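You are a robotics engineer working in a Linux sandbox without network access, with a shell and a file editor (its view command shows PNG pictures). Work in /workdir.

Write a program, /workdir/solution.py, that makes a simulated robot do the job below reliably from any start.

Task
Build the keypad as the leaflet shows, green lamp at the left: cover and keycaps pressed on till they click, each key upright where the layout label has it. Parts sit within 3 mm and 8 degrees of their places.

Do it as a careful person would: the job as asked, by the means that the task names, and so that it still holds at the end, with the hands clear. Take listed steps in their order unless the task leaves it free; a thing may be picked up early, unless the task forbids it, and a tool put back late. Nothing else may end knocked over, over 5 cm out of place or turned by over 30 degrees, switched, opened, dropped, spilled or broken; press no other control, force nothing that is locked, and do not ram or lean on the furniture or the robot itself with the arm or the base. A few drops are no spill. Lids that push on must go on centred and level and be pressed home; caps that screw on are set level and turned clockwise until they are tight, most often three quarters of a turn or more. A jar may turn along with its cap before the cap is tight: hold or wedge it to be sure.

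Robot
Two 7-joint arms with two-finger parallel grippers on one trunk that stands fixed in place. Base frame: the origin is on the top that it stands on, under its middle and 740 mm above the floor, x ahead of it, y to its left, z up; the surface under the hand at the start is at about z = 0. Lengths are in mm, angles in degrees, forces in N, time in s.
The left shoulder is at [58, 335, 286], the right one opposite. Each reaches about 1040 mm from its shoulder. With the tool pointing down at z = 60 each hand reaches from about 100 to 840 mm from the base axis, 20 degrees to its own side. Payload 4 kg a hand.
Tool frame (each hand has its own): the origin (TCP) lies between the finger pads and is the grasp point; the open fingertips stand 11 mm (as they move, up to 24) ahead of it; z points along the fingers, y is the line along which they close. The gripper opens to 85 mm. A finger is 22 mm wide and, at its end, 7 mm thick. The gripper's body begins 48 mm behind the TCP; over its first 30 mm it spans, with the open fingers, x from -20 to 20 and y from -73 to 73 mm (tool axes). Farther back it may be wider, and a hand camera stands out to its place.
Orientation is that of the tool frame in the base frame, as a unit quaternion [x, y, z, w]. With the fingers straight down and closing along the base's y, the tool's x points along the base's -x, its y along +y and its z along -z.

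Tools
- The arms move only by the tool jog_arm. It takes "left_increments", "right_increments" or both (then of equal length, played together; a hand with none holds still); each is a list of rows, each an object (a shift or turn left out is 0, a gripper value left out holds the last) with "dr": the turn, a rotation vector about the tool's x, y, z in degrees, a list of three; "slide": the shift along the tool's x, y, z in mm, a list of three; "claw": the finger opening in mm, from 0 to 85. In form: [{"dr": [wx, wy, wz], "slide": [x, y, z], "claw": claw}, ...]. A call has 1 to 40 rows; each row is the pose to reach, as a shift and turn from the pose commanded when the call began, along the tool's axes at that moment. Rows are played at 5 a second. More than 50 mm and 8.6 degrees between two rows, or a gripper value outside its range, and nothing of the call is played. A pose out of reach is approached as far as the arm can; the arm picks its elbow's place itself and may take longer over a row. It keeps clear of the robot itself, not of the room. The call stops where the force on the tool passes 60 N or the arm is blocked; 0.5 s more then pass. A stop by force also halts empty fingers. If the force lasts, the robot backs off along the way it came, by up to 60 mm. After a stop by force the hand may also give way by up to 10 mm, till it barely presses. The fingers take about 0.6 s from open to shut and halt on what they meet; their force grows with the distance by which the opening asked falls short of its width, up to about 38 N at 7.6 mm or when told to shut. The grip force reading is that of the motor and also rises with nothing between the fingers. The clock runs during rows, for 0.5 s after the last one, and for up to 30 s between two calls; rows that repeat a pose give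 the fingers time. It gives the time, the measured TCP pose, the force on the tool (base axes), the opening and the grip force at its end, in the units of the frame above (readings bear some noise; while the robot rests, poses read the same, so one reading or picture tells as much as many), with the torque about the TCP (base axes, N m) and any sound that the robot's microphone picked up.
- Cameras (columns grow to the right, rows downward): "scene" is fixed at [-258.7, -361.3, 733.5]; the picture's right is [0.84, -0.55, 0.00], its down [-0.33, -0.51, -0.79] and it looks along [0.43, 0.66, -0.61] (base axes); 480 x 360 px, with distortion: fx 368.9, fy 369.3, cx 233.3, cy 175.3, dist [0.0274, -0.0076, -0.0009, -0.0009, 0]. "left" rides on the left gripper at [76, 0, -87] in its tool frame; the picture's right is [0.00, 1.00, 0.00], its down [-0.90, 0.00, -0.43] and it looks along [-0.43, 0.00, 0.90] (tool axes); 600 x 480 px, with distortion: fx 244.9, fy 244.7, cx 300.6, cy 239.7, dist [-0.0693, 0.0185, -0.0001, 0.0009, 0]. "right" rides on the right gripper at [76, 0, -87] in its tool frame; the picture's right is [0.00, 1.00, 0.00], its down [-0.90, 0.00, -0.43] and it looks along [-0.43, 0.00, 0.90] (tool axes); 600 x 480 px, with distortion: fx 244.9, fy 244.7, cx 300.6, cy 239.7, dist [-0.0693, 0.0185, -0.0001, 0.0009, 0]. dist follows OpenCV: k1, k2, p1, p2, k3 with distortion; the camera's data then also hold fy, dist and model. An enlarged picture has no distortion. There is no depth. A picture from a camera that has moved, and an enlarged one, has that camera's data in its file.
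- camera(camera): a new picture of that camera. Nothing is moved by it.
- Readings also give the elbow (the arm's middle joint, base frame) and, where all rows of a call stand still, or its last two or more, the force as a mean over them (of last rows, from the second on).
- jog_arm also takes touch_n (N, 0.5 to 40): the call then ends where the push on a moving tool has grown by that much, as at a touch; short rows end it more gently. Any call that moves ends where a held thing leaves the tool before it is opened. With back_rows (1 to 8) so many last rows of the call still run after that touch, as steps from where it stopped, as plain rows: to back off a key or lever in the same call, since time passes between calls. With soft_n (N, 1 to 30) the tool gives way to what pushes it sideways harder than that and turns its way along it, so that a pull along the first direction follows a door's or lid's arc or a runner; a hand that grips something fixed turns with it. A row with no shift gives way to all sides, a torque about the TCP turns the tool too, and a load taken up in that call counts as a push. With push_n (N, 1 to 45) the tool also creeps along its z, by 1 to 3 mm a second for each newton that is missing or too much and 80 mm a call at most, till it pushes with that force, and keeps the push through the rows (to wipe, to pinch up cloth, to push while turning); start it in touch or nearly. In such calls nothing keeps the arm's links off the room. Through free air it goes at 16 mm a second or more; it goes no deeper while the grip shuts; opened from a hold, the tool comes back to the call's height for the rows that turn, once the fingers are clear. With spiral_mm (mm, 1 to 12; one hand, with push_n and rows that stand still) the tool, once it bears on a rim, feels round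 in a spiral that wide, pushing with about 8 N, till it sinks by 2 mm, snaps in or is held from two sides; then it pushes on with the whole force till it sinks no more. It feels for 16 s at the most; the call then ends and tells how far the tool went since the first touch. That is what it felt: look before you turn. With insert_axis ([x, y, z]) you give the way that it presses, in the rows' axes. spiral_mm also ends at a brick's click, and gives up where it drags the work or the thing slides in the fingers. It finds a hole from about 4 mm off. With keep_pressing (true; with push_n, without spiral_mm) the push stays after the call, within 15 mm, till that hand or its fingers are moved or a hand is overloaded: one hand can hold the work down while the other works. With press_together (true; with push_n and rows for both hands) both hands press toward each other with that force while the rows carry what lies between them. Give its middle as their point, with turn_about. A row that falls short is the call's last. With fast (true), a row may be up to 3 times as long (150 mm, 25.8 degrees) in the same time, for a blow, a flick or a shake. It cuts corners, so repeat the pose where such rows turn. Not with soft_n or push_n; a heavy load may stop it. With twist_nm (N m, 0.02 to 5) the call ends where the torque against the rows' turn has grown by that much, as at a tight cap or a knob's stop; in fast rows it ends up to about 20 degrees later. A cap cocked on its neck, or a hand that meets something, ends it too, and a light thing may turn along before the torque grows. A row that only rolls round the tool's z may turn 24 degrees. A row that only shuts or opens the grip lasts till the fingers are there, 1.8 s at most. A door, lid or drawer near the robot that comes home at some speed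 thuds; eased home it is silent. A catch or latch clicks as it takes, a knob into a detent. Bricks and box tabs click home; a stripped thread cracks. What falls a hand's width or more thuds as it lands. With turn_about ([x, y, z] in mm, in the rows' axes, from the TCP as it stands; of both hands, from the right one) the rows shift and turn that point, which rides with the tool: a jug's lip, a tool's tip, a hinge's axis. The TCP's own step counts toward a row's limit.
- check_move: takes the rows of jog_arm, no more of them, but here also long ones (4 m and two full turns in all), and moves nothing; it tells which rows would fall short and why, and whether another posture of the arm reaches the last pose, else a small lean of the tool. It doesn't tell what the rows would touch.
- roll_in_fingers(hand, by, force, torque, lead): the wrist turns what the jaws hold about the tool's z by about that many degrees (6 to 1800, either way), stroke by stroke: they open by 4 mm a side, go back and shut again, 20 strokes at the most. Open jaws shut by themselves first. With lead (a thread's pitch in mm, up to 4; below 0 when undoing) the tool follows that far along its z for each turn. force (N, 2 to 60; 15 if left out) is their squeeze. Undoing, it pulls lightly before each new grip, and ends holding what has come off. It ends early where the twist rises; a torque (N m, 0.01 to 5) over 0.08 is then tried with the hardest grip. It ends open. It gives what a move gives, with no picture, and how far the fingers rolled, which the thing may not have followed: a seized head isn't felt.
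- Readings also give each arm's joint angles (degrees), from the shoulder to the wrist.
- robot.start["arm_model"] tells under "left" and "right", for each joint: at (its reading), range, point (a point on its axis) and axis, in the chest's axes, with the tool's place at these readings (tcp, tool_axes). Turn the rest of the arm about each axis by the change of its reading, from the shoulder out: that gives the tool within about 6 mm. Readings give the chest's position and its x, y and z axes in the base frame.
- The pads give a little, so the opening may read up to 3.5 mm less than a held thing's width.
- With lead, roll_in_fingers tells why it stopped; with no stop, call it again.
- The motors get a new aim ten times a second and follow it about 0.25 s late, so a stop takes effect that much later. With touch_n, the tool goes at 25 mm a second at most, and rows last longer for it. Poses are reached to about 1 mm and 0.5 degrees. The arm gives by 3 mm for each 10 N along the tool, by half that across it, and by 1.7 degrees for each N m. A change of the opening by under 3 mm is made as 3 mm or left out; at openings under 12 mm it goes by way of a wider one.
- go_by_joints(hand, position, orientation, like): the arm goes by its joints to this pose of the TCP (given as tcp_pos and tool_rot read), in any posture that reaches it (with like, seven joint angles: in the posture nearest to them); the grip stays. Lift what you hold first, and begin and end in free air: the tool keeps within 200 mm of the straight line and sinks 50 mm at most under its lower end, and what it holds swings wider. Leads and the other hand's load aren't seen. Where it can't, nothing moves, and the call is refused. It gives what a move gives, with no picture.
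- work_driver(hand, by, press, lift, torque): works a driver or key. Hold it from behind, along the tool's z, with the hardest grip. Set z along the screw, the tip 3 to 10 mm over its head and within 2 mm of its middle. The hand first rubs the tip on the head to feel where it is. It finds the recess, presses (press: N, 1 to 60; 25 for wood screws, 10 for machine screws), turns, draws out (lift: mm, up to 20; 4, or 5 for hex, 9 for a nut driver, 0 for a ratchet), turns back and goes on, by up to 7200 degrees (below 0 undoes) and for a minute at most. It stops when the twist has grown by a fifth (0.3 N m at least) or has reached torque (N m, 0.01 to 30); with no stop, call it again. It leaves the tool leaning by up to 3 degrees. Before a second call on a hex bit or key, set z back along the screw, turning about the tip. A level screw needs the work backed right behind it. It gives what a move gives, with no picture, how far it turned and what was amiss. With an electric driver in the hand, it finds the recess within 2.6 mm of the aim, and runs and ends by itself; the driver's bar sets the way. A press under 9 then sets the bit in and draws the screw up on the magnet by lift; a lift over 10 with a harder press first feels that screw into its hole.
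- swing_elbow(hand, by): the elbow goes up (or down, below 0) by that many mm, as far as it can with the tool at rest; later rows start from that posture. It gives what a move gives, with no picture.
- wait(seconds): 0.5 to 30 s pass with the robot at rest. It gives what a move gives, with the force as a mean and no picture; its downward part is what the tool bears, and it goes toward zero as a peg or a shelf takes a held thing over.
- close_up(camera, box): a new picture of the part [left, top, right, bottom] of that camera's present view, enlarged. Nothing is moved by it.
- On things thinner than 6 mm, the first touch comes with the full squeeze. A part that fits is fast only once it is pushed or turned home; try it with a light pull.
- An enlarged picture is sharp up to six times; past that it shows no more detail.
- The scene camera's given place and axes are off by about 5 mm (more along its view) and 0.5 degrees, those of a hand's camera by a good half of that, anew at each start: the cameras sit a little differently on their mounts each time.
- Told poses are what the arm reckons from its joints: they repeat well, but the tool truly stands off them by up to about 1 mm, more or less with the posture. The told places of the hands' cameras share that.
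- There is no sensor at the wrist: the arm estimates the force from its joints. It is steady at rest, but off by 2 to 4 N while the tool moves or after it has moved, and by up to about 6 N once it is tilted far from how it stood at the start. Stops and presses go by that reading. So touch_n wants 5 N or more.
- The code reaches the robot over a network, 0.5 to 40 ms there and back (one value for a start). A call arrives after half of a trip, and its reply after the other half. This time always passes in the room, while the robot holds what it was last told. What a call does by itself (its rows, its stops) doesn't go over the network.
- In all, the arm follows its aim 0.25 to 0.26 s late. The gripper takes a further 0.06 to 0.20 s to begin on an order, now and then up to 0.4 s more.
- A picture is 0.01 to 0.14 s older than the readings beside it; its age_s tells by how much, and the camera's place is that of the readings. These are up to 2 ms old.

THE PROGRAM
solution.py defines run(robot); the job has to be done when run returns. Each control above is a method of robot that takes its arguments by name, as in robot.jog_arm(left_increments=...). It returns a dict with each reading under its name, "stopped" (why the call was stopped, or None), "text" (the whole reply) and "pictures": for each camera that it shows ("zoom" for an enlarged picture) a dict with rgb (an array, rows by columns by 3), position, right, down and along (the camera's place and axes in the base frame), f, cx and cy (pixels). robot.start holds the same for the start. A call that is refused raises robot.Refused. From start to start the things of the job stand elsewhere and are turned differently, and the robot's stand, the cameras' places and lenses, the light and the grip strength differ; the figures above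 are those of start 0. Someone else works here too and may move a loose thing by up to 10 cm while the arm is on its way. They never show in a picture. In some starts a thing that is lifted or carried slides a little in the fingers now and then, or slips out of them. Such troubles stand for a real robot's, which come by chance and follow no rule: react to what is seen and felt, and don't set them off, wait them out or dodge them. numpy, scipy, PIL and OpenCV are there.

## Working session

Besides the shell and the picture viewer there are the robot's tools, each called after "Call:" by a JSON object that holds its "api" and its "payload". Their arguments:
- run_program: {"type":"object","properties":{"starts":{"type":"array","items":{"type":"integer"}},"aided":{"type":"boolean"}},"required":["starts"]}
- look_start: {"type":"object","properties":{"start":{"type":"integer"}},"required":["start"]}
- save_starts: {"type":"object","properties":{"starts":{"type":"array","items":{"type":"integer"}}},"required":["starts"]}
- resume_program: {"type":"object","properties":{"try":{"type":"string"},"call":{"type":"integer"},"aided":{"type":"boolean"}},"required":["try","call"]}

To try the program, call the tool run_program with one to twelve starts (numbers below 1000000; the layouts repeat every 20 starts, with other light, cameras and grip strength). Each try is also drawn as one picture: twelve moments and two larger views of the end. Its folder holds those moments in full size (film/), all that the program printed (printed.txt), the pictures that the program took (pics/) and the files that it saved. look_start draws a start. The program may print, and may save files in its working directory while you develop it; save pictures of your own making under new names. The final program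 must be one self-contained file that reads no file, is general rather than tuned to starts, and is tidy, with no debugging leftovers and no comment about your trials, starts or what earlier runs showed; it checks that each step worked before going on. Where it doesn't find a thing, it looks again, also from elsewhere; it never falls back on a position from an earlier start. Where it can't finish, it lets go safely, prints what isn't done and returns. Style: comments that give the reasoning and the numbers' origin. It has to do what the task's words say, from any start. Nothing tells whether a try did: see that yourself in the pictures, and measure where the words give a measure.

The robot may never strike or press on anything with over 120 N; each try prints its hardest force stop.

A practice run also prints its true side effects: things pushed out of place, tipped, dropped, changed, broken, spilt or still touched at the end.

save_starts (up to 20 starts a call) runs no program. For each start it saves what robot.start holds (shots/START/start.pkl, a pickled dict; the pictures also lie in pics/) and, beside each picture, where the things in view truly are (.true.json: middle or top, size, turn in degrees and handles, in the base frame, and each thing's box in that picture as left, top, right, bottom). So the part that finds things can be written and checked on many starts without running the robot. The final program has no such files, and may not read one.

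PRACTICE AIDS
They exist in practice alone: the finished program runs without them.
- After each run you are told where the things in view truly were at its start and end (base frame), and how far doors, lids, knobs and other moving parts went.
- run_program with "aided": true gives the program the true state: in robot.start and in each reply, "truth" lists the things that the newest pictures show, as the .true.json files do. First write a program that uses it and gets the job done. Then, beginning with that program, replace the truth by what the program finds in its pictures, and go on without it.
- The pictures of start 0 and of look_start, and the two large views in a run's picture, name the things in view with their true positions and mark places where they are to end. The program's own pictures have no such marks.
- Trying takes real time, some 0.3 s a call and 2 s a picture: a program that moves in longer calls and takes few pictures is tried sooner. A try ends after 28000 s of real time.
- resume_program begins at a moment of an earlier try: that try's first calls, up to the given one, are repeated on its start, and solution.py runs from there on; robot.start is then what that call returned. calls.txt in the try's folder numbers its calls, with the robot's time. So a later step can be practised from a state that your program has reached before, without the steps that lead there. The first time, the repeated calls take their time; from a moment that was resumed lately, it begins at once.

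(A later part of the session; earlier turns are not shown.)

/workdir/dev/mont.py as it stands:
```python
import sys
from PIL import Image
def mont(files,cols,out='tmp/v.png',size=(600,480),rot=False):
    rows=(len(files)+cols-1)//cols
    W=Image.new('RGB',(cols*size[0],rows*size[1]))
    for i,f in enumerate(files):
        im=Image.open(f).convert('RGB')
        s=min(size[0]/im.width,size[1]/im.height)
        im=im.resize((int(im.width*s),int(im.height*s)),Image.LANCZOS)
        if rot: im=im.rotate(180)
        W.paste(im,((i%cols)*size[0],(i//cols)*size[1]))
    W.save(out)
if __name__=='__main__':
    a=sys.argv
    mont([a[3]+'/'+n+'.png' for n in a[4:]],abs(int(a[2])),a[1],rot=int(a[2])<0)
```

```bash
cd /workdir; cut -c1-150 runs/004_start0/printed.txt | grep -v "^right\|^left_\|^chest" | head -75; python3 dev/mont.py tmp/v.png -3 runs/004_start0 a0 l1 l0
```

```text
left go [400 350 330] -> [399.2 349.2 330.1] aerr 0.16 F [0.1, -0.9, 0.4] w 85.1 stop None t 2.1 q [7.7, 4.1, 12.1, 98.0, -0.8, 77.9, -175.4]
left go [380 350 330] -> [380.7 350.7 330.4] aerr 0.40 F [-1.4, 0.5, 2.5] w 85.1 stop None t 4.1 q [-11.6, -26.6, 0.6, 137.5, -19.6, 26.4, -153.5]
left go [300 400 330] -> [299.2 400.7 330.6] aerr 0.62 F [-0.1, -1.8, 0.7] w 85.1 stop None t 5.9 q [-20.4, -8.4, -2.8, 109.8, -0.6, 78.0, -162.5]
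left go [190 600 200] -> [191.4 599.3 199.4] aerr 0.34 F [-2.0, -0.8, 2.1] w 85.1 stop None t 8.4 q [-41.3, 7.0, 25.4, 121.8, -3.6, 51.8, -111.2]
left go [190 600  60] -> [188.7 600.2  60.3] aerr 0.28 F [-0.3, -1.4, 1.8] w 85.1 stop None t 10.6 q [-51.7, 26.7, 17.4, 132.9, -20.6, 22.9, -93.5]
hold [188.8, 600.2, 60.4] [0.001, 1.0, -0.002, 0.001] F [-0.4, -1.4, 1.7] w 85.1 0.0 None 11.7
hold [188.8, 600.2, 60.4] [0.001, 1.0, -0.002, 0.001] F [-0.6, -1.5, 1.8] w 85.1 0.0 None 12.8
(0.3, 0, 0) [188.7, 600.2, 60.3] [0.001, 1.0, -0.002, 0.001] F [-0.4, -1.4, 1.8] w 85.1 0.0 None 13.7
(0.3, 0, 0) [188.7, 600.2, 60.4] [0.001, 1.0, -0.002, 0.001] F [-0.5, -1.5, 1.6] w 85.1 0.1 None 14.6
(0.3, 0, 0) [188.1, 599.4, 60.3] [0.001, 1.0, -0.002, 0.001] F [0.2, -1.4, 2.3] w 85.1 0.1 None 15.6
(-0.3, 0, 0) [188.1, 599.4, 60.2] [0.001, 1.0, -0.002, 0.001] F [0.0, -1.4, 2.3] w 85.1 0.1 None 16.5
(-0.3, 0, 0) [188.1, 599.4, 60.2] [0.001, 1.0, -0.002, 0.001] F [0.1, -1.3, 2.2] w 85.1 0.1 None 17.4
(0, 0.3, 0) [188.8, 600.4, 60.2] [0.001, 1.0, -0.002, 0.001] F [0.0, -0.4, 1.9] w 85.1 0.1 None 18.3
(0, 0.3, 0) [188.9, 600.4, 60.3] [0.001, 1.0, -0.002, 0.001] F [0.2, -0.4, 1.9] w 85.1 0.0 None 19.2
(0, -0.3, 0) [188.9, 600.4, 60.3] [0.001, 1.0, -0.002, 0.001] F [0.0, -0.4, 1.9] w 85.1 0.1 None 20.1
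(0, -0.3, 0) [188.9, 600.4, 60.3] [0.001, 1.0, -0.002, 0.001] F [0.2, -0.3, 1.9] w 85.1 0.0 None 21.0
(0, 0, 0.3) [188.8, 600.4, 60.3] [0.001, 1.0, -0.002, 0.001] F [0.0, -0.5, 2.0] w 85.1 0.1 None 21.9
(0, 0, -0.3) [188.9, 600.4, 60.3] [0.001, 1.0, -0.002, 0.001] F [0.0, -0.5, 2.0] w 85.1 0.0 None 22.8
(0, 0, 5) [188.6, 599.7, 54.9] [0.001, 1.0, -0.002, 0.001] F [-1.8, -0.6, 1.9] w 85.1 0.1 None 23.7
(0, 0, -5) [189.0, 600.4, 60.3] [0.001, 1.0, -0.002, 0.001] F [-0.9, -0.3, 2.0] w 85.1 0.1 None 24.6
left go [190 600  30] -> [189.5 599.4  29.8] aerr 0.28 F [-1.0, -0.7, 1.3] w 85.1 stop None t 25.9 q [-55.4, 31.9, 12.5, 134.2, -24.9, 16.2, -89.9]
touch 85 [189.5, 600.0, 10.7] [0.001, 1.0, 0.0, 0.001] F [0.2, -1.3, 3.1] w 85.1 0.3 stopped in row 36 (left hand): the force on the tool changed by a
time: 33.7
left joints allow a turn about the tool's z of: [360.0, -130.0]
stopped in row 36 (left hand): the force on the tool changed by as much as was asked; the commanded pose now lies on the row's line, as far along as t
wait [189.5, 600.1, 10.8] [0.0, 1.0, 0.0, 0.001] F [0.1, -1.2, 2.6] w 85.1 0.5 None 34.7
more [189.5, 600.1, 10.7] [0.001, 1.0, 0.0, 0.0] F [0.1, -1.5, 5.3] w 85.1 0.1 None 35.8
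more [189.5, 600.1, 10.7] [0.001, 1.0, 0.0, 0.001] F [-0.4, -2.0, 10.7] w 85.7 0.0 None 36.9
up [189.5, 599.7, 22.6] [0.001, 1.0, 0.0, 0.001] F [-1.9, 0.0, 0.4] w 85.1 0.1 None 38.0
left go [190 600  30] -> [190.  599.9  30.2] aerr 0.40 F [-0.2, 0.6, 1.5] w 70.4 stop None t 39.3 q [-54.2, 31.9, 13.4, 134.3, -25.6, 15.9, -89.9]
touch 70 [190.0, 600.1, 16.2] [-0.002, 1.0, 0.001, -0.001] F [-2.1, 0.1, 2.0] w 70.4 0.0 stopped in row 28 (left hand): the force on the tool changed 
wait [190.1, 600.1, 16.2] [-0.002, 1.0, 0.001, -0.002] F [-2.1, 0.0, 1.8] w 70.4 0.3 None 46.4
more [190.1, 600.3, 16.1] [-0.002, 1.0, 0.0, -0.001] F [-2.6, 0.1, 6.4] w 70.7 1.1 None 47.5
more [190.1, 600.3, 16.0] [-0.002, 1.0, 0.0, -0.001] F [-2.7, -0.6, 9.4] w 70.7 1.9 None 48.6
up [190.2, 599.8, 27.9] [-0.002, 1.0, 0.002, -0.002] F [-2.2, -1.2, -1.3] w 70.4 0.0 None 49.7
left go [190 600  30] -> [190.  599.9  29.6] aerr 0.40 F [-0.9, -0.5, 0.1] w 56.3 stop None t 51.0 q [-54.1, 31.9, 13.6, 134.3, -26.0, 15.9, -89.4]
touch 56 [189.8, 600.4, 19.7] [-0.002, 1.0, 0.001, -0.002] F [-0.7, -0.8, 4.6] w 56.3 0.2 stopped in row 20 (left hand): the force on the tool changed
wait [189.9, 600.4, 19.7] [-0.002, 1.0, 0.001, -0.002] F [-0.5, -1.0, 4.5] w 56.3 0.5 None 56.5
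more [189.9, 600.5, 19.6] [-0.002, 1.0, 0.0, -0.001] F [-0.7, -1.2, 6.9] w 56.3 0.8 None 57.6
more [189.9, 600.6, 19.5] [-0.002, 1.0, 0.0, 0.0] F [-1.0, -2.0, 12.7] w 56.9 2.1 None 58.7
up [189.5, 600.4, 31.8] [-0.002, 1.0, 0.0, -0.001] F [0.0, -0.6, 0.5] w 56.3 0.0 None 59.8
left go [190 600  30] -> [190.3 600.1  30.1] aerr 0.34 F [-0.5, -0.9, 1.6] w 49.1 stop None t 61.1 q [-54.8, 31.9, 13.2, 134.1, -26.3, 16.3, -88.3]
touch 49 [190.1, 600.3, 21.3] [0.002, 1.0, -0.001, 0.002] F [-2.1, 0.4, 2.8] w 49.1 0.0 stopped in row 17 (left hand): the force on the tool changed b
wait [190.2, 600.4, 21.3] [0.002, 1.0, -0.001, 0.002] F [-2.3, 0.2, 3.1] w 49.1 0.0 None 66.0
more [190.2, 600.3, 21.2] [0.002, 1.0, -0.001, 0.001] F [-2.3, -0.1, 5.5] w 49.1 0.8 None 67.1
more [190.2, 600.5, 21.1] [0.002, 1.0, -0.001, 0.001] F [-2.6, -0.7, 11.3] w 49.7 1.1 None 68.2
up [189.9, 599.9, 33.1] [0.002, 1.0, -0.001, 0.002] F [-0.2, 0.1, 1.3] w 49.1 0.1 None 69.3
left go [190 600  30] -> [190.  600.2  29.9] aerr 0.40 F [-1.1, -0.5, 3.2] w 30.4 stop None t 70.6 q [-54.7, 31.9, 13.4, 134.2, -26.7, 16.3, -87.9]
touch 30 [190.0, 600.0, 23.4] [0.002, 1.0, -0.001, 0.001] F [-1.0, 0.1, 2.6] w 30.4 0.1 stopped in row 17 (left hand): the force on the tool changed b
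wait [190.0, 600.0, 23.4] [0.002, 1.0, -0.001, 0.002] F [-1.1, 0.2, 2.4] w 30.4 0.1 None 75.6
more [190.0, 600.0, 23.3] [0.002, 1.0, 0.0, 0.001] F [-1.5, -0.5, 7.7] w 30.4 0.1 None 76.7
more [190.0, 600.1, 23.3] [0.002, 1.0, -0.001, 0.001] F [-1.5, -0.9, 10.5] w 30.4 1.0 None 77.8
up [190.2, 600.4, 34.8] [0.002, 1.0, -0.001, 0.002] F [-2.1, -1.7, 0.9] w 30.4 0.1 None 78.9
left go [190 600  30] -> [190.1 599.6  30.6] aerr 0.34 F [-0.9, -0.8, 2.6] w 18.4 stop None t 80.2 q [-53.3, 31.9, 14.5, 134.3, -27.0, 16.3, -88.5]
touch 18 [189.9, 599.6, 24.4] [-0.002, 1.0, 0.001, -0.002] F [-2.7, 0.3, 1.8] w 18.4 0.0 stopped in row 15 (left hand): the force on the tool changed 
wait [189.9, 599.5, 24.4] [-0.002, 1.0, 0.001, -0.002] F [-2.7, 0.3, 1.7] w 18.4 0.0 None 84.7
more [189.9, 599.6, 24.3] [-0.002, 1.0, 0.001, -0.001] F [-3.0, -0.1, 7.0] w 18.4 0.3 None 85.8
more [189.9, 599.7, 24.3] [-0.002, 1.0, 0.001, -0.001] F [-3.2, -0.7, 9.7] w 18.4 0.5 None 86.9
up [190.4, 600.2, 35.9] [-0.002, 1.0, 0.001, -0.002] F [-1.4, -0.5, 0.7] w 18.4 0.1 None 88.0
left go [190 600  30] -> [189.9 599.1  30. ] aerr 0.34 F [-0.6, -1.6, 2.0] w 0.0 stop None t 89.3 q [-53.2, 31.9, 14.6, 134.4, -27.5, 16.2, -88.1]
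touch 0 [190.0, 598.7, 24.1] [-0.002, 1.0, 0.001, -0.002] F [-0.5, 0.0, 2.2] w 0.0 27.8 stopped in row 15 (left hand): the force on the tool changed b
wait [190.0, 598.6, 24.1] [-0.002, 1.0, 0.001, -0.002] F [-0.4, -0.1, 1.9] w 0.0 27.5 None 93.9
more [190.0, 598.6, 24.0] [-0.002, 1.0, 0.001, -0.002] F [-0.8, -0.3, 4.7] w 0.0 28.0 None 95.0
more [190.0, 598.6, 24.0] [-0.002, 1.0, 0.001, -0.001] F [-1.3, -1.1, 10.2] w 0.0 27.5 None 96.1
up [190.2, 598.9, 35.9] [-0.002, 1.0, 0.002, -0.002] F [-1.5, -1.1, 0.7] w 0.0 27.7 None 97.2
```

View /workdir/tmp/v.png

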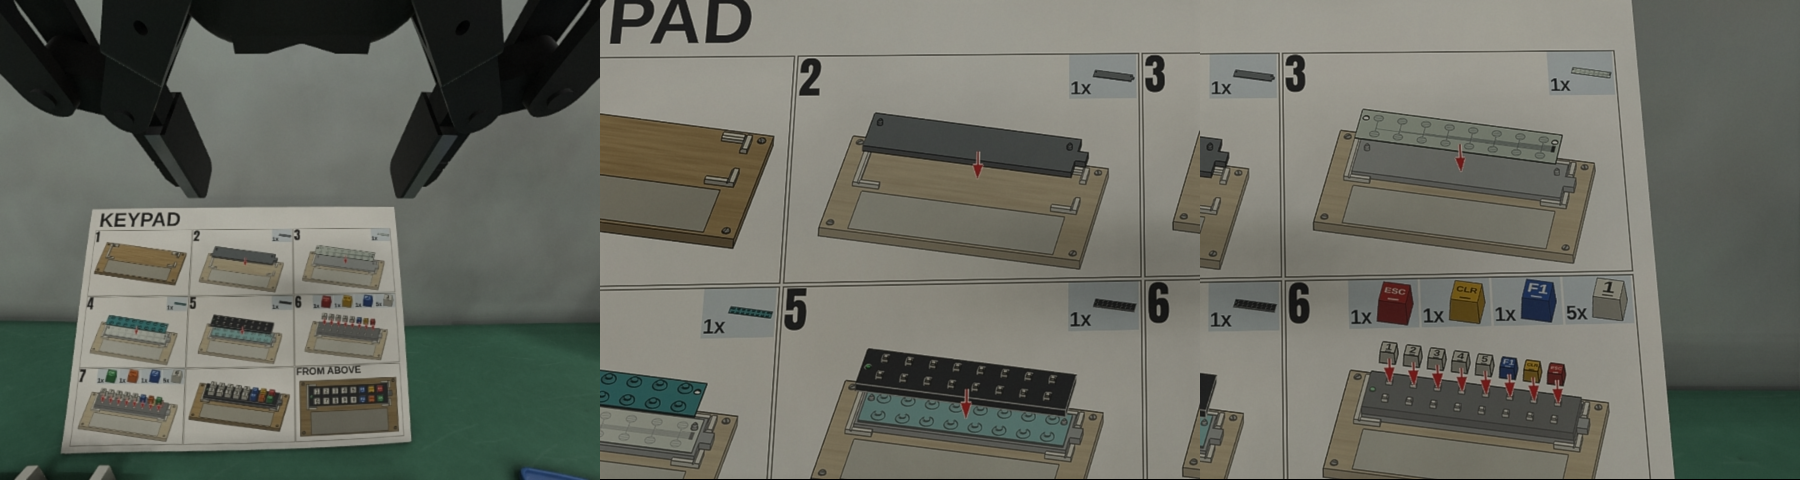

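```bash
cd /workdir; cat > dev/base.py <<'EOF'
import numpy as np, cv2, pickle
from scipy.spatial.transform import Rotation as Rot
np.set_printoptions(suppress=True,precision=2,linewidth=200)
DOWN = np.array([[-1.,0,0],[0,1,0],[0,0,-1]])
def Rz(a): return Rot.from_euler('z',a,degrees=True).as_matrix()
def Ry(a): return Rot.from_euler('y',a,degrees=True).as_matrix()
def Rx(a): return Rot.from_euler('x',a,degrees=True).as_matrix()
def ori(a): return Rz(a[0])@DOWN@Ry(a[1])
def tip(w): return np.interp(w,[0,18,30,49,56,70,85],[24.2,24.3,23.5,21.3,19.8,16.3,10.8])
class Arm:
    def __init__(s,robot,h):
        s.r=robot; s.h=h; s.last=robot.start
        s.p,s.R=s.pose(); s.a=np.array([0.,0.])
        s.a[0]=np.degrees(np.arctan2(-s.R[1,0],-s.R[0,0]))
    def pose(s):
        return np.array(s.last[s.h+'_tcp_pos'],float),Rot.from_quat(s.last[s.h+'_tool_rot']).as_matrix()
    def go(s,p=None,yaw=None,pitch=None,claw=None,step=45,hold=0,z=None,**kw):
        h=s.h
        p=s.p.copy() if p is None else np.array(p,float)
        if z is not None: p[2]=z
        a=np.array([s.a[0] if yaw is None else yaw,s.a[1] if pitch is None else pitch],float)
        n=int(max(1,np.ceil(np.linalg.norm(p-s.p)/step),np.ceil(np.linalg.norm(a-s.a)/8)))
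        way=[(s.p+(p-s.p)*(i+1)/n,s.a+(a-s.a)*(i+1)/n) for i in range(n)]
        way+=way[-1:]*hold
        for k in range(0,len(way),40):
            rows=[{'slide':(s.R.T@(q-s.p)).tolist(),'dr':Rot.from_matrix(s.R.T@ori(b)).as_rotvec(degrees=True).tolist()} for q,b in way[k:k+40]]
            if claw is not None:
                for r in rows: r['claw']=claw
            s.last=s.r.jog_arm(**{h+'_increments':rows},**kw)
            s.p,s.a=way[k:k+40][-1]; s.R=ori(s.a)
            if s.last['stopped'] or 'push_n' in kw:
                s.p=s.pose()[0]; break
        s.pr('go %s %s'%(p,a))
        return s.last
    def pr(s,tag):
        q,Q=s.pose(); h=s.h
        extra=[l for l in s.last['text'].split('\n') if not l.startswith(('left','right','chest','time','stopped'))]
        print(h[0],tag,'->',q,'aerr',Rot.from_matrix(Q@s.R.T).as_rotvec(degrees=True),'F',s.last[h+'_force'],'M',s.last[h+'_moment'],'w',s.last[h+'_width'],s.last[h+'_grasp_force'],'t',s.last['time'],(s.last['stopped'] or '')[:70],extra or '')
    def snap(s,name,at=None,w=None):
        h=s.h
        if at is None: r=s.r.camera(camera=h); pic=r['pictures'][h]
        else:
            q,Q=s.pose(); c=dict(s.r.start['pictures'][h])
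            q0=np.array(s.r.start[h+'_tcp_pos']); Q0=Rot.from_quat(s.r.start[h+'_tool_rot']).as_matrix()
            c['position']=q+Q@Q0.T@(c['position']-q0)
            for k in ('right','down','along'): c[k]=Q@Q0.T@c[k]
            r=s.r.close_up(camera=h,box=zbox(c,at,w)); pic=r['pictures']['zoom']
        cv2.imwrite(name+'.png',pic['rgb'][:,:,::-1])
        pickle.dump((pic,r.get('truth'),{k:v for k,v in s.last.items() if k!='pictures'}),open(name+'.pkl','wb'))
        return r
def project(pic,P):
    P=np.atleast_2d(np.array(P,float))-pic['position']
    x=P@pic['right']/(P@pic['along']); y=P@pic['down']/(P@pic['along'])
    k1,k2,p1,p2,k3=pic.get('dist',np.zeros(5))
    r2=x*x+y*y; g=1+k1*r2+k2*r2*r2+k3*r2**3
    xd=x*g+2*p1*x*y+p2*(r2+2*x*x); yd=y*g+p1*(r2+2*y*y)+2*p2*x*y
    return np.c_[pic['cx']+pic['f']*xd,pic['cy']+pic.get('fy',pic['f'])*yd]
def zbox(pic,P,w):
    u,v=project(pic,P)[0]
    h=w*0.8
    u=np.clip(u,w/2,600-w/2); v=np.clip(v,h/2,480-h/2)
    return [int(u-w/2),int(v-h/2),int(u+w/2),int(v+h/2)]
def look_at(P,yaw,pitch,dist):
    """TCP such that camera's ray 12 deg above its axis hits P at dist"""
    R=ori([yaw,pitch]); a=np.radians(25.5-14)
    d=R@np.array([-np.sin(a),0,np.cos(a)])
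    return np.array(P,float)-d*dist-R@np.array([76,0,-87.])
EOF
cat dev/base.py > solution.py; cat >> solution.py <<'EOF'
def run(robot):
    L=Arm(robot,'left')
    L.go([350,450,330],-30)
    P=[300,345,10]
    for i,(yaw,pitch,d) in enumerate([(-20,10,260),(-20,-15,260),(-90,10,300),(-90,-10,300),(-180,0,260),(-180,25,260),(-270,10,300),(-270,-10,300)]):
        L.go(look_at(P,yaw,pitch,d),yaw,pitch,hold=2)
        L.snap(f'g{i}')
        L.snap(f'g{i}a',[320,440,10],200)
        L.snap(f'g{i}b',[320,250,10],200)
    L.go([340,500,250],-180,0)
    P=[340,632,28]
    for i,(yaw,pitch,d) in enumerate([(-180,10,250),(-90,0,280),(0,0,250)]):
        L.go(look_at(P,yaw,pitch,d),yaw,pitch,hold=2)
        L.snap(f'r{i}')
        L.snap(f'r{i}a',[340,710,28],200)
        L.snap(f'r{i}b',[340,550,28],200)
    L.go([140,640,250],0,0)
    P=[38,636,5]
    for i,(yaw,pitch,d) in enumerate([(10,-15,250),(-80,-10,280),(-170,-15,250)]):
        L.go(look_at(P,yaw,pitch,d),yaw,pitch,hold=2)
        L.snap(f'p{i}')
        L.snap(f'p{i}a',[10,740,5],130)
        L.snap(f'p{i}b',[64,540,5],130)
EOF
```

```text
(no output)
```

Call:
{"api": "run_program", "payload": {"starts": [0], "aided": true}}

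```text
start 0: the program ran to its end; ended at 44 s after 59 calls; force stops 0; side effects: none; picture: runs/005_start0/film.png
truly, at the start (base frame, mm): keypad back plate middle [38.0, 636.0, 7.0], turned 105.0 degrees; keypad circuit sheet middle [382.0, 630.0, 28.0], turned -91.0 degrees; rubber dome sheet middle [300.0, 634.0, 31.0], turned -89.0 degrees; keypad cover middle [384.0, 339.0, 8.0], turned -89.0 degrees; keycap middle [263.0, -65.0, 12.0], turned -99.0 degrees; keycap middle [216.0, -59.0, 12.0], turned -93.0 degrees; keycap middle [314.0, -71.0, 12.0], turned -96.0 degrees; keycap middle [229.0, 44.0, 12.0], turned -101.0 degrees; keycap middle [361.0, -80.0, 12.0], turned -96.0 degrees; keycap middle [326.0, 26.0, 12.0], turned -93.0 degrees; keycap middle [319.0, -23.0, 12.0], turned -95.0 degrees; keycap middle [222.0, -6.0, 12.0], turned -99.0 degrees; keycap middle [285.0, 86.0, 12.0], turned -94.0 degrees; keycap middle [383.0, 71.0, 12.0], turned -95.0 degrees; keycap middle [272.0, -15.0, 12.0], turned -102.0 degrees; keycap middle [237.0, 92.0, 12.0], turned -98.0 degrees
truly, at the end (base frame, mm): keypad back plate middle [38.0, 636.0, 7.0], turned 105.0 degrees; keypad circuit sheet middle [382.0, 630.0, 28.0], turned -91.0 degrees; rubber dome sheet middle [300.0, 634.0, 31.0], turned -89.0 degrees; keypad cover middle [384.0, 339.0, 8.0], turned -89.0 degrees; keycap middle [263.0, -65.0, 12.0], turned -99.0 degrees; keycap middle [216.0, -59.0, 12.0], turned -93.0 degrees; keycap middle [314.0, -71.0, 12.0], turned -96.0 degrees; keycap middle [229.0, 44.0, 12.0], turned -101.0 degrees; keycap middle [361.0, -80.0, 12.0], turned -96.0 degrees; keycap middle [326.0, 26.0, 12.0], turned -93.0 degrees; keycap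 middle [319.0, -23.0, 12.0], turned -95.0 degrees; keycap middle [222.0, -6.0, 12.0], turned -99.0 degrees; keycap middle [285.0, 86.0, 12.0], turned -94.0 degrees; keycap middle [383.0, 71.0, 12.0], turned -95.0 degrees; keycap middle [272.0, -15.0, 12.0], turned -102.0 degrees; keycap middle [237.0, 92.0, 12.0], turned -98.0 degrees
.] [-30.   0.] -> [349.2 449.7 330.1] aerr [0.   0.   0.09] F [-0.6, -1.2, 3.0] M [0.04, 0.01, 0.0] w 85.1 0.1 t 1.7  
l go [349.74 326.9  171.04] [-20.  10.] -> [348.9 326.3 171. ] aerr [-0.02  0.02 -0.11] F [-1.1, 0.1, 3.4] M [-0.15, -0.03, 0.13] w 85.1 0.1 t 3.6  
l go [281.13 351.87 178.32] [-20. -15.] -> [280.8 352.2 178.9] aerr [ 0.01  0.05 -0.33] F [1.1, -1.3, 1.9] M [0.14, 0.03, -0.03] w 85.1 0.0 t 5.4  
l go [300.   293.12 211.02] [-90.  10.] -> [299.4 292.9 211.3] aerr [ 0.07  0.   -0.  ] F [1.0, -0.3, 0.5] M [0.01, 0.01, 0.09] w 85.1 0.2 t 8.4  
l go [300.   365.   216.64] [-90. -10.] -> [299.4 365.3 217.6] aerr [ 0.1  -0.18 -0.23] F [-2.8, -2.6, 1.8] M [0.44, -0.56, 0.02] w 85.1 0.1 t 10.5  
l go [275.84 345.   177.78] [-180.    0.] -> [275.6 345.2 178.1] aerr [-0.    0.23 -0.23] F [0.1, -1.0, 0.7] M [0.07, -0.09, 0.05] w 85.1 0.1 t 13.9  
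l go [207.19 345.   151.85] [-180.   25.] -> [254.5 345.5 170.8] aerr [ 0.16 17.09 -0.2 ] F [0.9, 0.8, 1.7] M [-0.12, 0.0, -0.06] w 85.1 0.1 t 14.9  
l go [300.   396.88 211.02] [-270.   10.] -> [359.5 397.4 199.1] aerr [ 0.07 17.23  0.04] F [-0.7, -2.1, 1.3] M [0.08, 0.06, -0.1] w 85.1 0.1 t 18.5  
l go [300.   325.   216.64] [-270.  -10.] -> [362.2 325.3 204.3] aerr [ 0.26 17.39  0.05] F [0.4, 0.5, 1.9] M [-0.33, 0.04, -0.07] w 85.1 0.2 t 20.1  
l go [340. 500. 250.] [-180.    0.] -> [410.2 500.6 224.5] aerr [-0.   17.14  0.35] F [-1.7, -1.5, 2.6] M [0.09, -0.48, 0.11] w 85.1 0.0 t 23.1  
l go [286.81 632.   179.04] [-180.   10.] -> [337.6 632.2 172.5] aerr [ 0.24 17.45 -0.09] F [-0.9, -1.4, 2.1] M [0.26, -0.3, 0.13] w 85.1 0.0 t 24.9  
l go [340.   611.82 215.38] [-90.   0.] -> [399.9 612.  191.7] aerr [-0.   17.25 -0.  ] F [-0.2, 0.6, 0.1] M [-0.23, -0.15, 0.19] w 85.1 0.1 t 28.3  
l go [366.16 632.   185.98] [0. 0.] -> [416.1 632.2 156. ] aerr [ 0.12 17.14  0.  ] F [-1.2, -2.7, 3.7] M [0.22, -0.17, -0.12] w 85.1 0.1 t 31.7  
l go [140. 640. 250.] [0. 0.] -> [220.  640.3 283.6] aerr [ 0.12 17.14 -0.12] F [-0.6, -0.2, 0.3] M [0.14, -0.18, 0.14] w 85.1 0.2 t 34.3  
l go [ 22.62 633.29 164.37] [ 10. -15.] -> [ 82.4 633.2 236.4] aerr [ 0.1  17.08  0.04] F [0.4, -0.3, 2.8] M [-0.04, 0.01, 0.05] w 85.1 0.0 t 36.0  
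l go [ 35.8  648.48 193.04] [-80. -10.] -> [103.  649.2 260.5] aerr [-0.01 17.34 -0.07] F [-1.0, 0.0, 1.4] M [-0.1, -0.25, 0.01] w 85.1 0.1 t 40.1  
l go [ 53.38 638.71 164.37] [-170.  -15.] -> [111.2 638.7 227.4] aerr [ 0.04 17.18 -0.02] F [-0.2, -1.2, 2.5] M [-0.05, -0.15, 0.1] w 85.1 0.0 t 43.5
```

```bash
cd /workdir; cat > dev/vis.py <<'EOF'
import numpy as np, cv2, pickle
from scipy.spatial.transform import Rotation as Rot
from scipy.optimize import least_squares
from scipy.ndimage import map_coordinates
np.set_printoptions(suppress=True,precision=2,linewidth=200)
def Rz(a): return Rot.from_euler('z',a,degrees=True).as_matrix()
class View:
    def __init__(s,pic,fix=np.zeros(6)):
        s.pic=pic; s.rgb=pic['rgb']; s.f=np.array([pic['f'],pic.get('fy',pic['f'])]); s.c=np.array([pic['cx'],pic['cy']])
        s.dist=np.array(pic.get('dist',np.zeros(5)),float)
        s.R0=Rot.from_matrix(np.c_[pic['right'],pic['down'],pic['along']]).as_matrix(); s.p0=np.array(pic['position'],float)
        s.setfix(fix)
    def setfix(s,fix):
        s.p=s.p0+s.R0@fix[:3]; s.R=s.R0@Rot.from_rotvec(fix[3:6],degrees=True).as_matrix()
    def project(s,P):
        Q=(np.asarray(P,float)-s.p)@s.R
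        z=np.maximum(Q[...,2],1e-3)
        x=Q[...,0]/z; y=Q[...,1]/z
        k1,k2,p1,p2,k3=s.dist
        r2=np.minimum(x*x+y*y,4); g=1+k1*r2+k2*r2*r2+k3*r2**3
        return np.stack([x*g+2*p1*x*y+p2*(r2+2*x*x),y*g+p1*(r2+2*y*y)+2*p2*x*y],-1)*s.f+s.c
    def rays(s,uv):
        K=np.array([[s.f[0],0,s.c[0]],[0,s.f[1],s.c[1]],[0,0,1]])
        xy=cv2.undistortPointsIter(np.asarray(uv,float).reshape(-1,1,2),K,s.dist,None,None,(3,30,1e-9)).reshape(-1,2)
        return np.c_[xy,np.ones(len(xy))]@s.R.T
    def plane(s,uv,z):
        d=s.rays(uv); return s.p+d*((z-s.p[2])/d[:,2])[:,None]
    def top(s,centre,size,res,yaw=0):
        """picture: right = -y (robot's right), up = +x"""
        w,h=int(size[0]/res),int(size[1]/res)
        u,v=np.meshgrid((np.arange(w)-(w-1)/2)*res,(np.arange(h)-(h-1)/2)*res)
        P=np.stack([-v,-u,0*u],-1)@Rz(yaw).T+centre
        uv=s.project(P).astype(np.float32)
        return cv2.remap(s.rgb,uv[...,0],uv[...,1],cv2.INTER_CUBIC)
def load(f,fix=np.zeros(6)):
    return View(pickle.load(open(f+'.pkl','rb'))[0],fix)
def save(f,im): cv2.imwrite(f,im[:,:,::-1])
def grid(im,res,step=10):
    im=im.copy(); h,w=im.shape[:2]
    for k in range(-30,31):
        u=int(round((w-1)/2+k*step/res)); v=int(round((h-1)/2+k*step/res))
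        col=(255,0,0) if k==0 else (255,0,255)
        if 0<=u<w: im[::3,u]=col; cv2.putText(im,str(k*step),(u+1,10),0,0.35,(255,255,0))
        if 0<=v<h: im[v,::3]=col; cv2.putText(im,str(-k*step),(1,v-1),0,0.35,(255,255,0))
    return im
EOF
python3 dev/mont.py tmp/v2.png 4 runs/005_start0 g0 g1 g2 g3 g4 g5 g6 g7 r0 r1 r2 p0; python3 -c "
from PIL import Image
Image.open('tmp/v2.png').resize((1600,960)).save('tmp/v2.png')"
cat > tmp/t.py <<'EOF'
import sys; sys.path.insert(0,'dev')
from vis import *
v=load('runs/002_start0/a1')
save('tmp/v.png',grid(v.top([300,345,12],(340,260),0.25),0.25))
EOF
python3 tmp/t.py
```

```text
(no output)
```

View /workdir/tmp/v2.png

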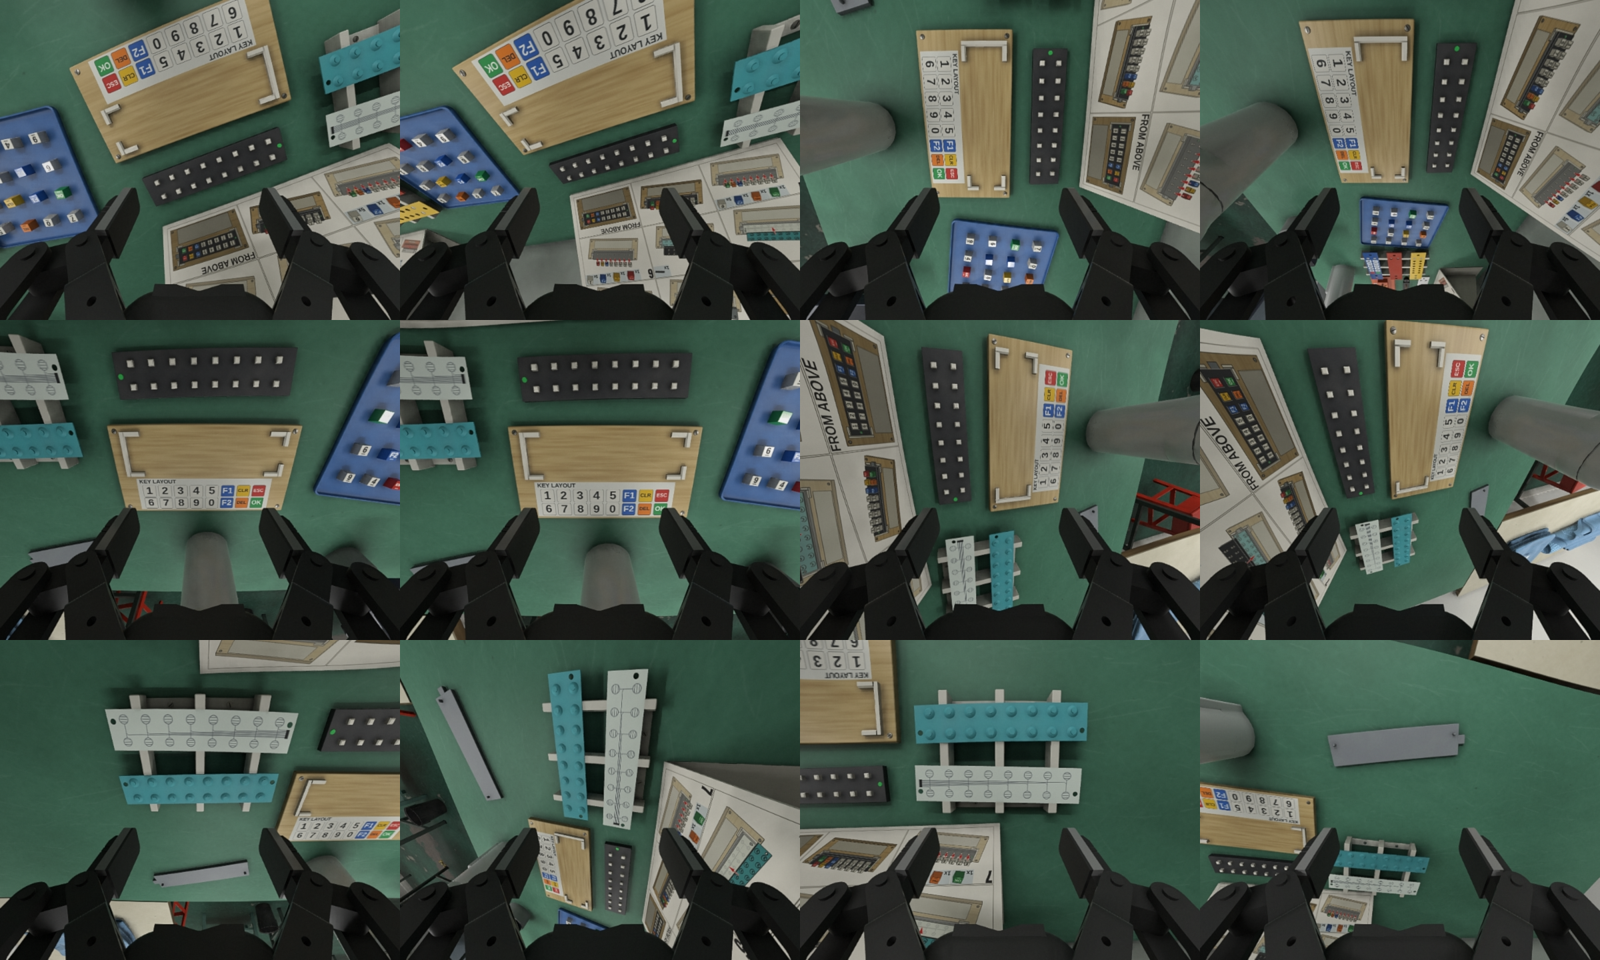

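View /workdir/tmp/v.png

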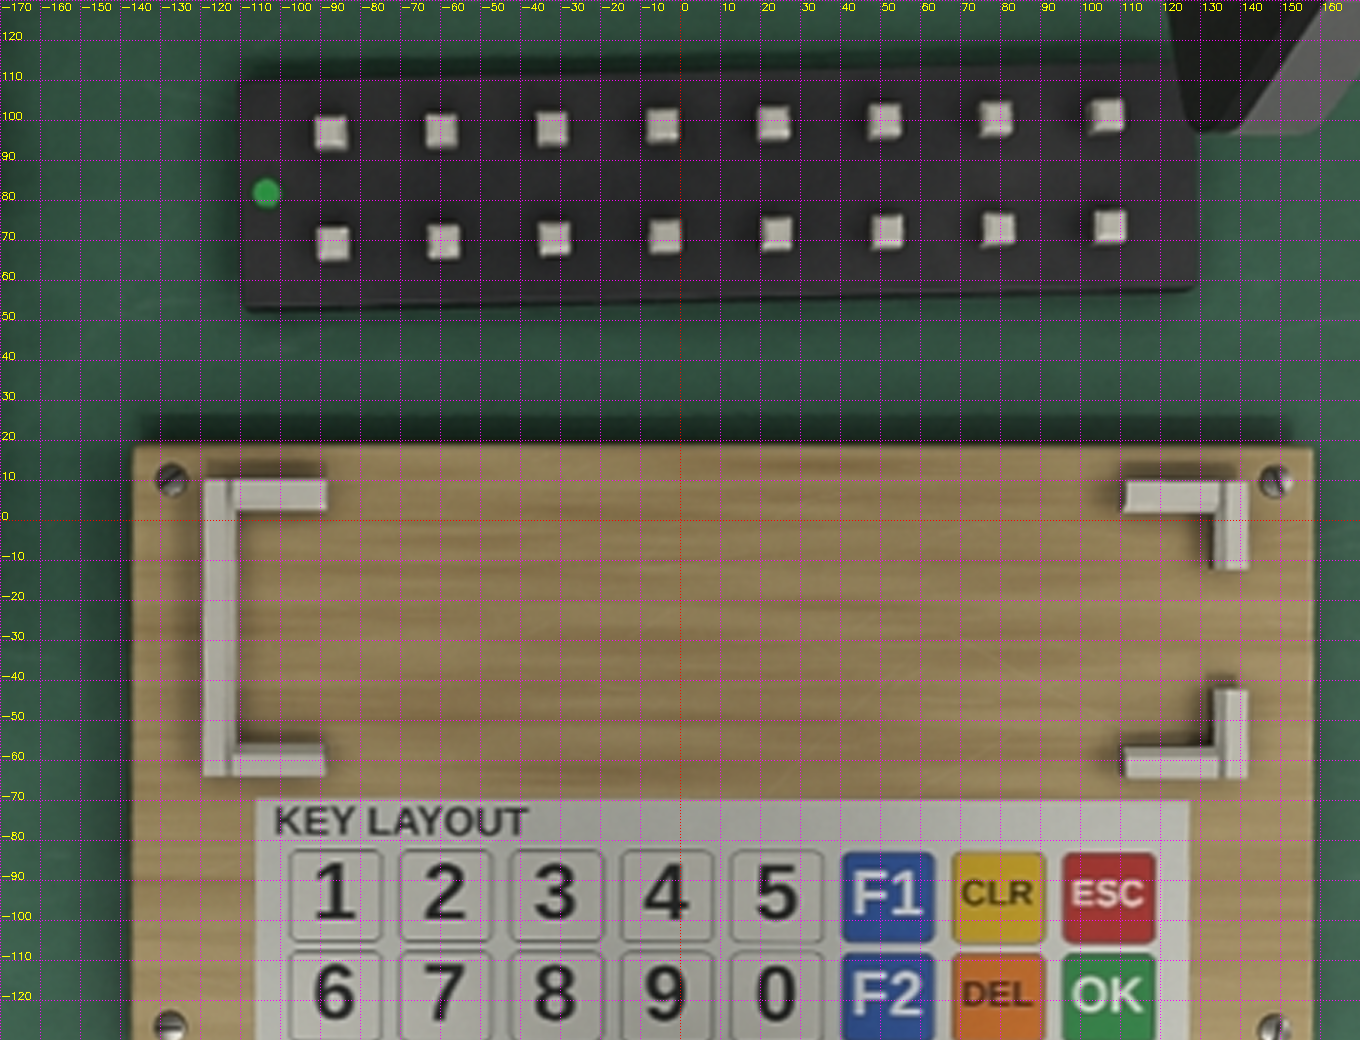

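```bash
cd /workdir; cat >> dev/vis.py <<'EOF'
from scipy.ndimage import gaussian_filter1d
def seg(a,b,step=3.0,trim=1.5):
    """points along a->b; the face lies to the left (anticlockwise outlines). rows: P(3), T(3)"""
    a,b=np.array(a,float),np.array(b,float); L=np.linalg.norm(b-a); t=(b-a)/L
    n=max(2,int((L-2*trim)/step)+1)
    return a,b,n,trim
def sample(segs,counts=None):
    out=[];cs=[]
    for i,(a,b,n,trim) in enumerate(segs):
        if counts is not None: n=counts[i]
        L=np.linalg.norm(b-a); t=(b-a)/L
        s=np.linspace(trim,L-trim,n)
        out.append(np.c_[a+s[:,None]*t,np.tile(t,(n,1))]); cs.append(n)
    return np.vstack(out),cs
def rect(x0,x1,y0,y1,z,**k):
    c=[(x0,y0,z),(x1,y0,z),(x1,y1,z),(x0,y1,z)]
    return [seg(c[i],c[(i+1)%4],**k) for i in range(4)]
def circle(x,y,z,r,n=12,hole=False):
    a=np.arange(n+1)*2*np.pi/n*(-1 if hole else 1)
    r=r/np.cos(np.pi/n)
    c=np.c_[x+r*np.cos(a),y+r*np.sin(a),z+0*a]
    L=np.linalg.norm(c[1]-c[0])
    return [(c[i],c[i+1],1,L/2) for i in range(n)]
def place(E,pose):
    R=Rz(pose[3]); 
    if len(pose)>4: R=R@Rot.from_euler('xy',pose[4:6],degrees=True).as_matrix()
    return np.c_[E[:,:3]@R.T+pose[:3],E[:,3:]@R.T]
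def find_edges(v,E,reach,tol=0.25):
    p=v.project(E[:,:3]); t=v.project(E[:,:3]+0.5*E[:,3:])-p; t/=np.linalg.norm(t,axis=1)[:,None]+1e-9
    n=np.c_[-t[:,1],t[:,0]]   # outward
    scale=v.f[0]/np.maximum((E[:,:3]-v.p)@v.R[:,2],1)
    h,w=v.rgb.shape[:2]
    r=max(2.0,reach*np.median(scale)); 
    s=np.arange(-np.ceil(r*2)-8,np.ceil(r*2)+9)*0.5
    ok=(p[:,0]>r+4)&(p[:,0]<w-r-5)&(p[:,1]>r+4)&(p[:,1]<h-r-5)
    if ok.sum()<3: return p,n,scale,ok&False
    img=v.rgb.astype(np.float32); prof=0
    for k in (-1,0,1):
        uv=(p[:,None]+s[None,:,None]*n[:,None]+k*t[:,None]).astype(np.float32)
        prof=prof+cv2.remap(img,uv[...,0],uv[...,1],cv2.INTER_LINEAR)/3
    g=np.linalg.norm(gaussian_filter1d(prof,1.5,axis=1,order=1),axis=2)
    ref=np.median(prof[ok,:6].reshape(-1,3),axis=0)
    like=np.exp(-(np.linalg.norm(np.roll(prof,5,1)-ref,axis=2)/(tol*np.linalg.norm(ref)+10))**2)
    peak=(g>=np.roll(g,1,1))&(g>np.roll(g,-1,1))&(np.abs(s)<=r)
    sc=g*like*peak*np.exp(-0.5*(s/r)**2)
    j=np.clip(sc.argmax(1),1,len(s)-2); i=np.arange(len(j))
    a,b,c=g[i,j-1],g[i,j],g[i,j+1]
    off=s[j]+0.5*np.clip(0.5*(a-c)/np.minimum(a-2*b+c,-1e-6),-1,1)
    ok&=(sc[i,j]>1.0)&(like[i,j]>0.3)
    return p+off[:,None]*n,n,scale,ok
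def fit(views,model,x0,free,reaches=(4,2,1,0.7),verbose=True,fs=0.15):
    """model(par,view)-> list of seg groups and pose.  par dict"""
    par=dict(x0)
    for reach in reaches:
        obs=[]
        fix=np.array([par.get('f%d'%i,0) for i in range(6)])
        for v in views:
            v.setfix(fix)
            for gi,(segs,pose) in enumerate(model(par,v)):
                E,cs=sample(segs)
                q,n,sc,ok=find_edges(v,place(E,pose),reach)
                obs.append((v,gi,cs,q,n,sc,ok))
        def res(x,split=False):
            p=dict(par); p.update(zip(free,x)); out=[]
            fix=np.array([p.get('f%d'%i,0) for i in range(6)]); last=None
            for v,gi,cs,q,n,sc,ok in obs:
                if v is not last: v.setfix(fix); G=model(p,v); last=v
                if not ok.any(): out.append(np.zeros(0)); continue
                E=place(sample(G[gi][0],cs)[0],G[gi][1])
                out.append((((v.project(E[:,:3])-q)*n).sum(1)/sc)[ok])
            return out if split else np.concatenate(out)
        r=least_squares(res,[par[k] for k in free],loss='cauchy',f_scale=max(fs,reach/6),max_nfev=12,diff_step=None)
        par.update(zip(free,r.x))
        if verbose: print(reach,len(r.fun),'med',np.median(np.abs(r.fun)).round(3))
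    if verbose: print({k:round(float(par[k]),2) for k in free})
    return par,obs,res(r.x,True)
def overlay(v,groups,k=2,obs=None):
    im=cv2.resize(v.rgb,None,fx=k,fy=k,interpolation=cv2.INTER_CUBIC)
    for segs,pose in groups:
        for p in v.project(place(sample(segs)[0],pose)[:,:3]):
            cv2.circle(im,(int((p[0]+0.5)*k),int((p[1]+0.5)*k)),1,(255,0,255),-1)
    return im
EOF
cat > tmp/t.py <<'EOF'
import sys; sys.path.insert(0,'dev')
from vis import *
V=[load('runs/005_start0/g%d'%i+s) for i in range(8) for s in ('','a','b')]+[load('runs/002_start0/a%d'%i) for i in (0,1,2,3)]+[load('runs/003_start0/a2')]
def model(p,v):
    pose=np.array([p['x'],p['y'],p['z'],p['a']])
    cells=[]
    G=[(rect(-p['bw'],p['bw'],p['b0'],p['b1'],0,step=8,trim=6),pose),(rect(p['lx']-p['lw'],p['lx']+p['lw'],p['l0'],-43,0,step=6),pose)]
    for c in (5,6,7):
        for r in (0,1):
            cx=p['lx']+(c-3.5)*p['cp']; cy=p['c0']-r*p['cr']
            G.append((rect(cx-p['cw'],cx+p['cw'],cy-p['ch'],cy+p['ch'],0,step=5,trim=4),pose))
    return G
x0=dict(x=273,y=334.5,z=12,a=-90,bw=147.5,b0=-108,b1=45.5,lx=0,lw=116.5,l0=-106,cp=27.6,c0=-67,cr=25.5,cw=11.5,ch=11.3,**{'f%d'%i:0 for i in range(6)})
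par,_,_=fit(V[::3],model,x0,['x','y','z','a','b0','l0']+['f%d'%i for i in range(6)],reaches=(6,4,2))
par,obs,res=fit(V,model,par,list(x0),reaches=(2,1,0.7))
for v in V:
    r=np.concatenate([r for o,r in zip(obs,res) if o[0] is v]); print(len(r),np.median(np.abs(r)).round(2) if len(r) else 0,end='; ')
pickle.dump(par,open('tmp/par.pkl','wb'))
save('tmp/v.png',overlay(V[0],model(par,V[0])))
EOF
time python3 tmp/t.py
```

```text
6 2457 med 0.391
4 2487 med 0.298
2 2473 med 0.249
{'x': 274.22, 'y': 337.44, 'z': 10.72, 'a': -90.25, 'b0': -109.43, 'l0': -109.29, 'f0': 0.05, 'f1': 1.33, 'f2': 3.71, 'f3': -0.16, 'f4': 0.32, 'f5': 0.12}
2 3836 med 0.197
1 3921 med 0.19
0.7 3923 med 0.188
{'x': 275.98, 'y': 337.69, 'z': 11.4, 'a': -90.01, 'bw': 144.12, 'b0': -108.39, 'b1': 43.36, 'lx': 0.11, 'lw': 114.01, 'l0': -108.33, 'cp': 27.0, 'c0': -66.74, 'cr': 24.78, 'cw': 11.5, 'ch': 11.09, 'f0': 0.62, 'f1': 0.39, 'f2': 9.09, 'f3': -0.08, 'f4': 0.27, 'f5': -0.11}
259 0.17; 32 0.43; 38 0.38; 238 0.17; 30 0.32; 43 0.22; 277 0.13; 48 0.09; 97 0.16; 283 0.18; 44 0.09; 131 0.21; 268 0.24; 25 0.3; 29 0.24; 255 0.13; 26 0.18; 29 0.2; 275 0.25; 61 0.21; 108 0.22; 267 0.23; 76 0.17; 61 0.39; 281 0.2; 273 0.2; 55 0.09; 39 0.34; 275 0.13; 
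real	0m27.095s
user	0m31.557s
sys	0m0.143s
```

```bash
cd /workdir; cat >> tmp/t.py <<'EOF'
EOF
cat > tmp/t2.py <<'EOF'
import sys; sys.path.insert(0,'dev')
exec(open('tmp/t.py').read().split('par,_,_=')[0])
par=pickle.load(open('tmp/par.pkl','rb'))
fix=np.array([par['f%d'%i] for i in range(6)])
for v in V:
    v.setfix(fix)
    p,o,r=fit([v],model,par,['x','y'],reaches=(1.5,0.7),verbose=False)
    r=np.concatenate(r)
    print(round(v.f[0]),'dx %.2f dy %.2f'%(p['x']-par['x'],p['y']-par['y']),len(r),np.median(np.abs(r)).round(2), 'right',v.R[:,0])
a=overlay(V[0],model(par,V[0]))[:600]; b=overlay(V[8],model(par,V[8]))[:600]
save('tmp/v.png',np.vstack([a,b]))
EOF
python3 tmp/t2.py
```

```text
245 dx -0.20 dy -0.10 256 0.08 right [0.34 0.94 0.01]
694 dx 0.44 dy 0.38 32 0.03 right [0.34 0.94 0.01]
703 dx 0.41 dy 0.10 39 0.02 right [0.34 0.94 0.01]
245 dx 0.00 dy 0.05 238 0.18 right [0.34 0.94 0.  ]
694 dx 0.36 dy 0.35 30 0.04 right [0.34 0.94 0.  ]
704 dx 0.24 dy 0.30 43 0.05 right [0.34 0.94 0.  ]
245 dx -0.01 dy 0.15 279 0.09 right [1. 0. 0.]
676 dx 0.10 dy -0.09 48 0.08 right [1. 0. 0.]
716 dx 0.22 dy -0.16 99 0.09 right [1. 0. 0.]
245 dx -0.08 dy 0.16 283 0.15 right [ 1.   -0.    0.01]
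675 dx 0.04 dy 0.06 44 0.05 right [ 1.   -0.    0.01]
717 dx 0.23 dy -0.21 131 0.14 right [ 1.   -0.    0.01]
245 dx 0.20 dy 0.05 266 0.21 right [ 0. -1.  0.]
690 dx -0.27 dy -0.46 27 0.02 right [ 0. -1.  0.]
692 dx -0.29 dy -0.23 29 0.03 right [ 0. -1.  0.]
245 dx -0.10 dy 0.01 256 0.1 right [ 0. -1.  0.]
690 dx -0.15 dy -0.31 26 0.02 right [-0. -1.  0.]
693 dx -0.17 dy -0.22 29 0.02 right [-0. -1.  0.]
245 dx 0.09 dy -0.27 274 0.16 right [-0.95 -0.01  0.3 ]
715 dx -0.53 dy 0.21 61 0.05 right [-0.95 -0.    0.3 ]
674 dx -0.23 dy 0.18 108 0.12 right [-0.95 -0.    0.3 ]
245 dx 0.15 dy 0.05 265 0.22 right [-0.95 -0.01  0.3 ]
716 dx -0.22 dy 0.22 75 0.19 right [-0.95 -0.01  0.3 ]
672 dx -0.39 dy 0.47 60 0.1 right [-0.95 -0.01  0.3 ]
245 dx -0.08 dy -0.22 281 0.18 right [-0.    1.    0.01]
465 dx 0.26 dy 0.04 271 0.12 right [-0.    1.    0.01]
245 dx 0.03 dy -0.14 55 0.1 right [-0.  1.  0.]
465 dx 0.29 dy 0.30 39 0.03 right [-0.  1.  0.]
245 dx -0.08 dy -0.08 276 0.12 right [-0.    1.    0.01]
```

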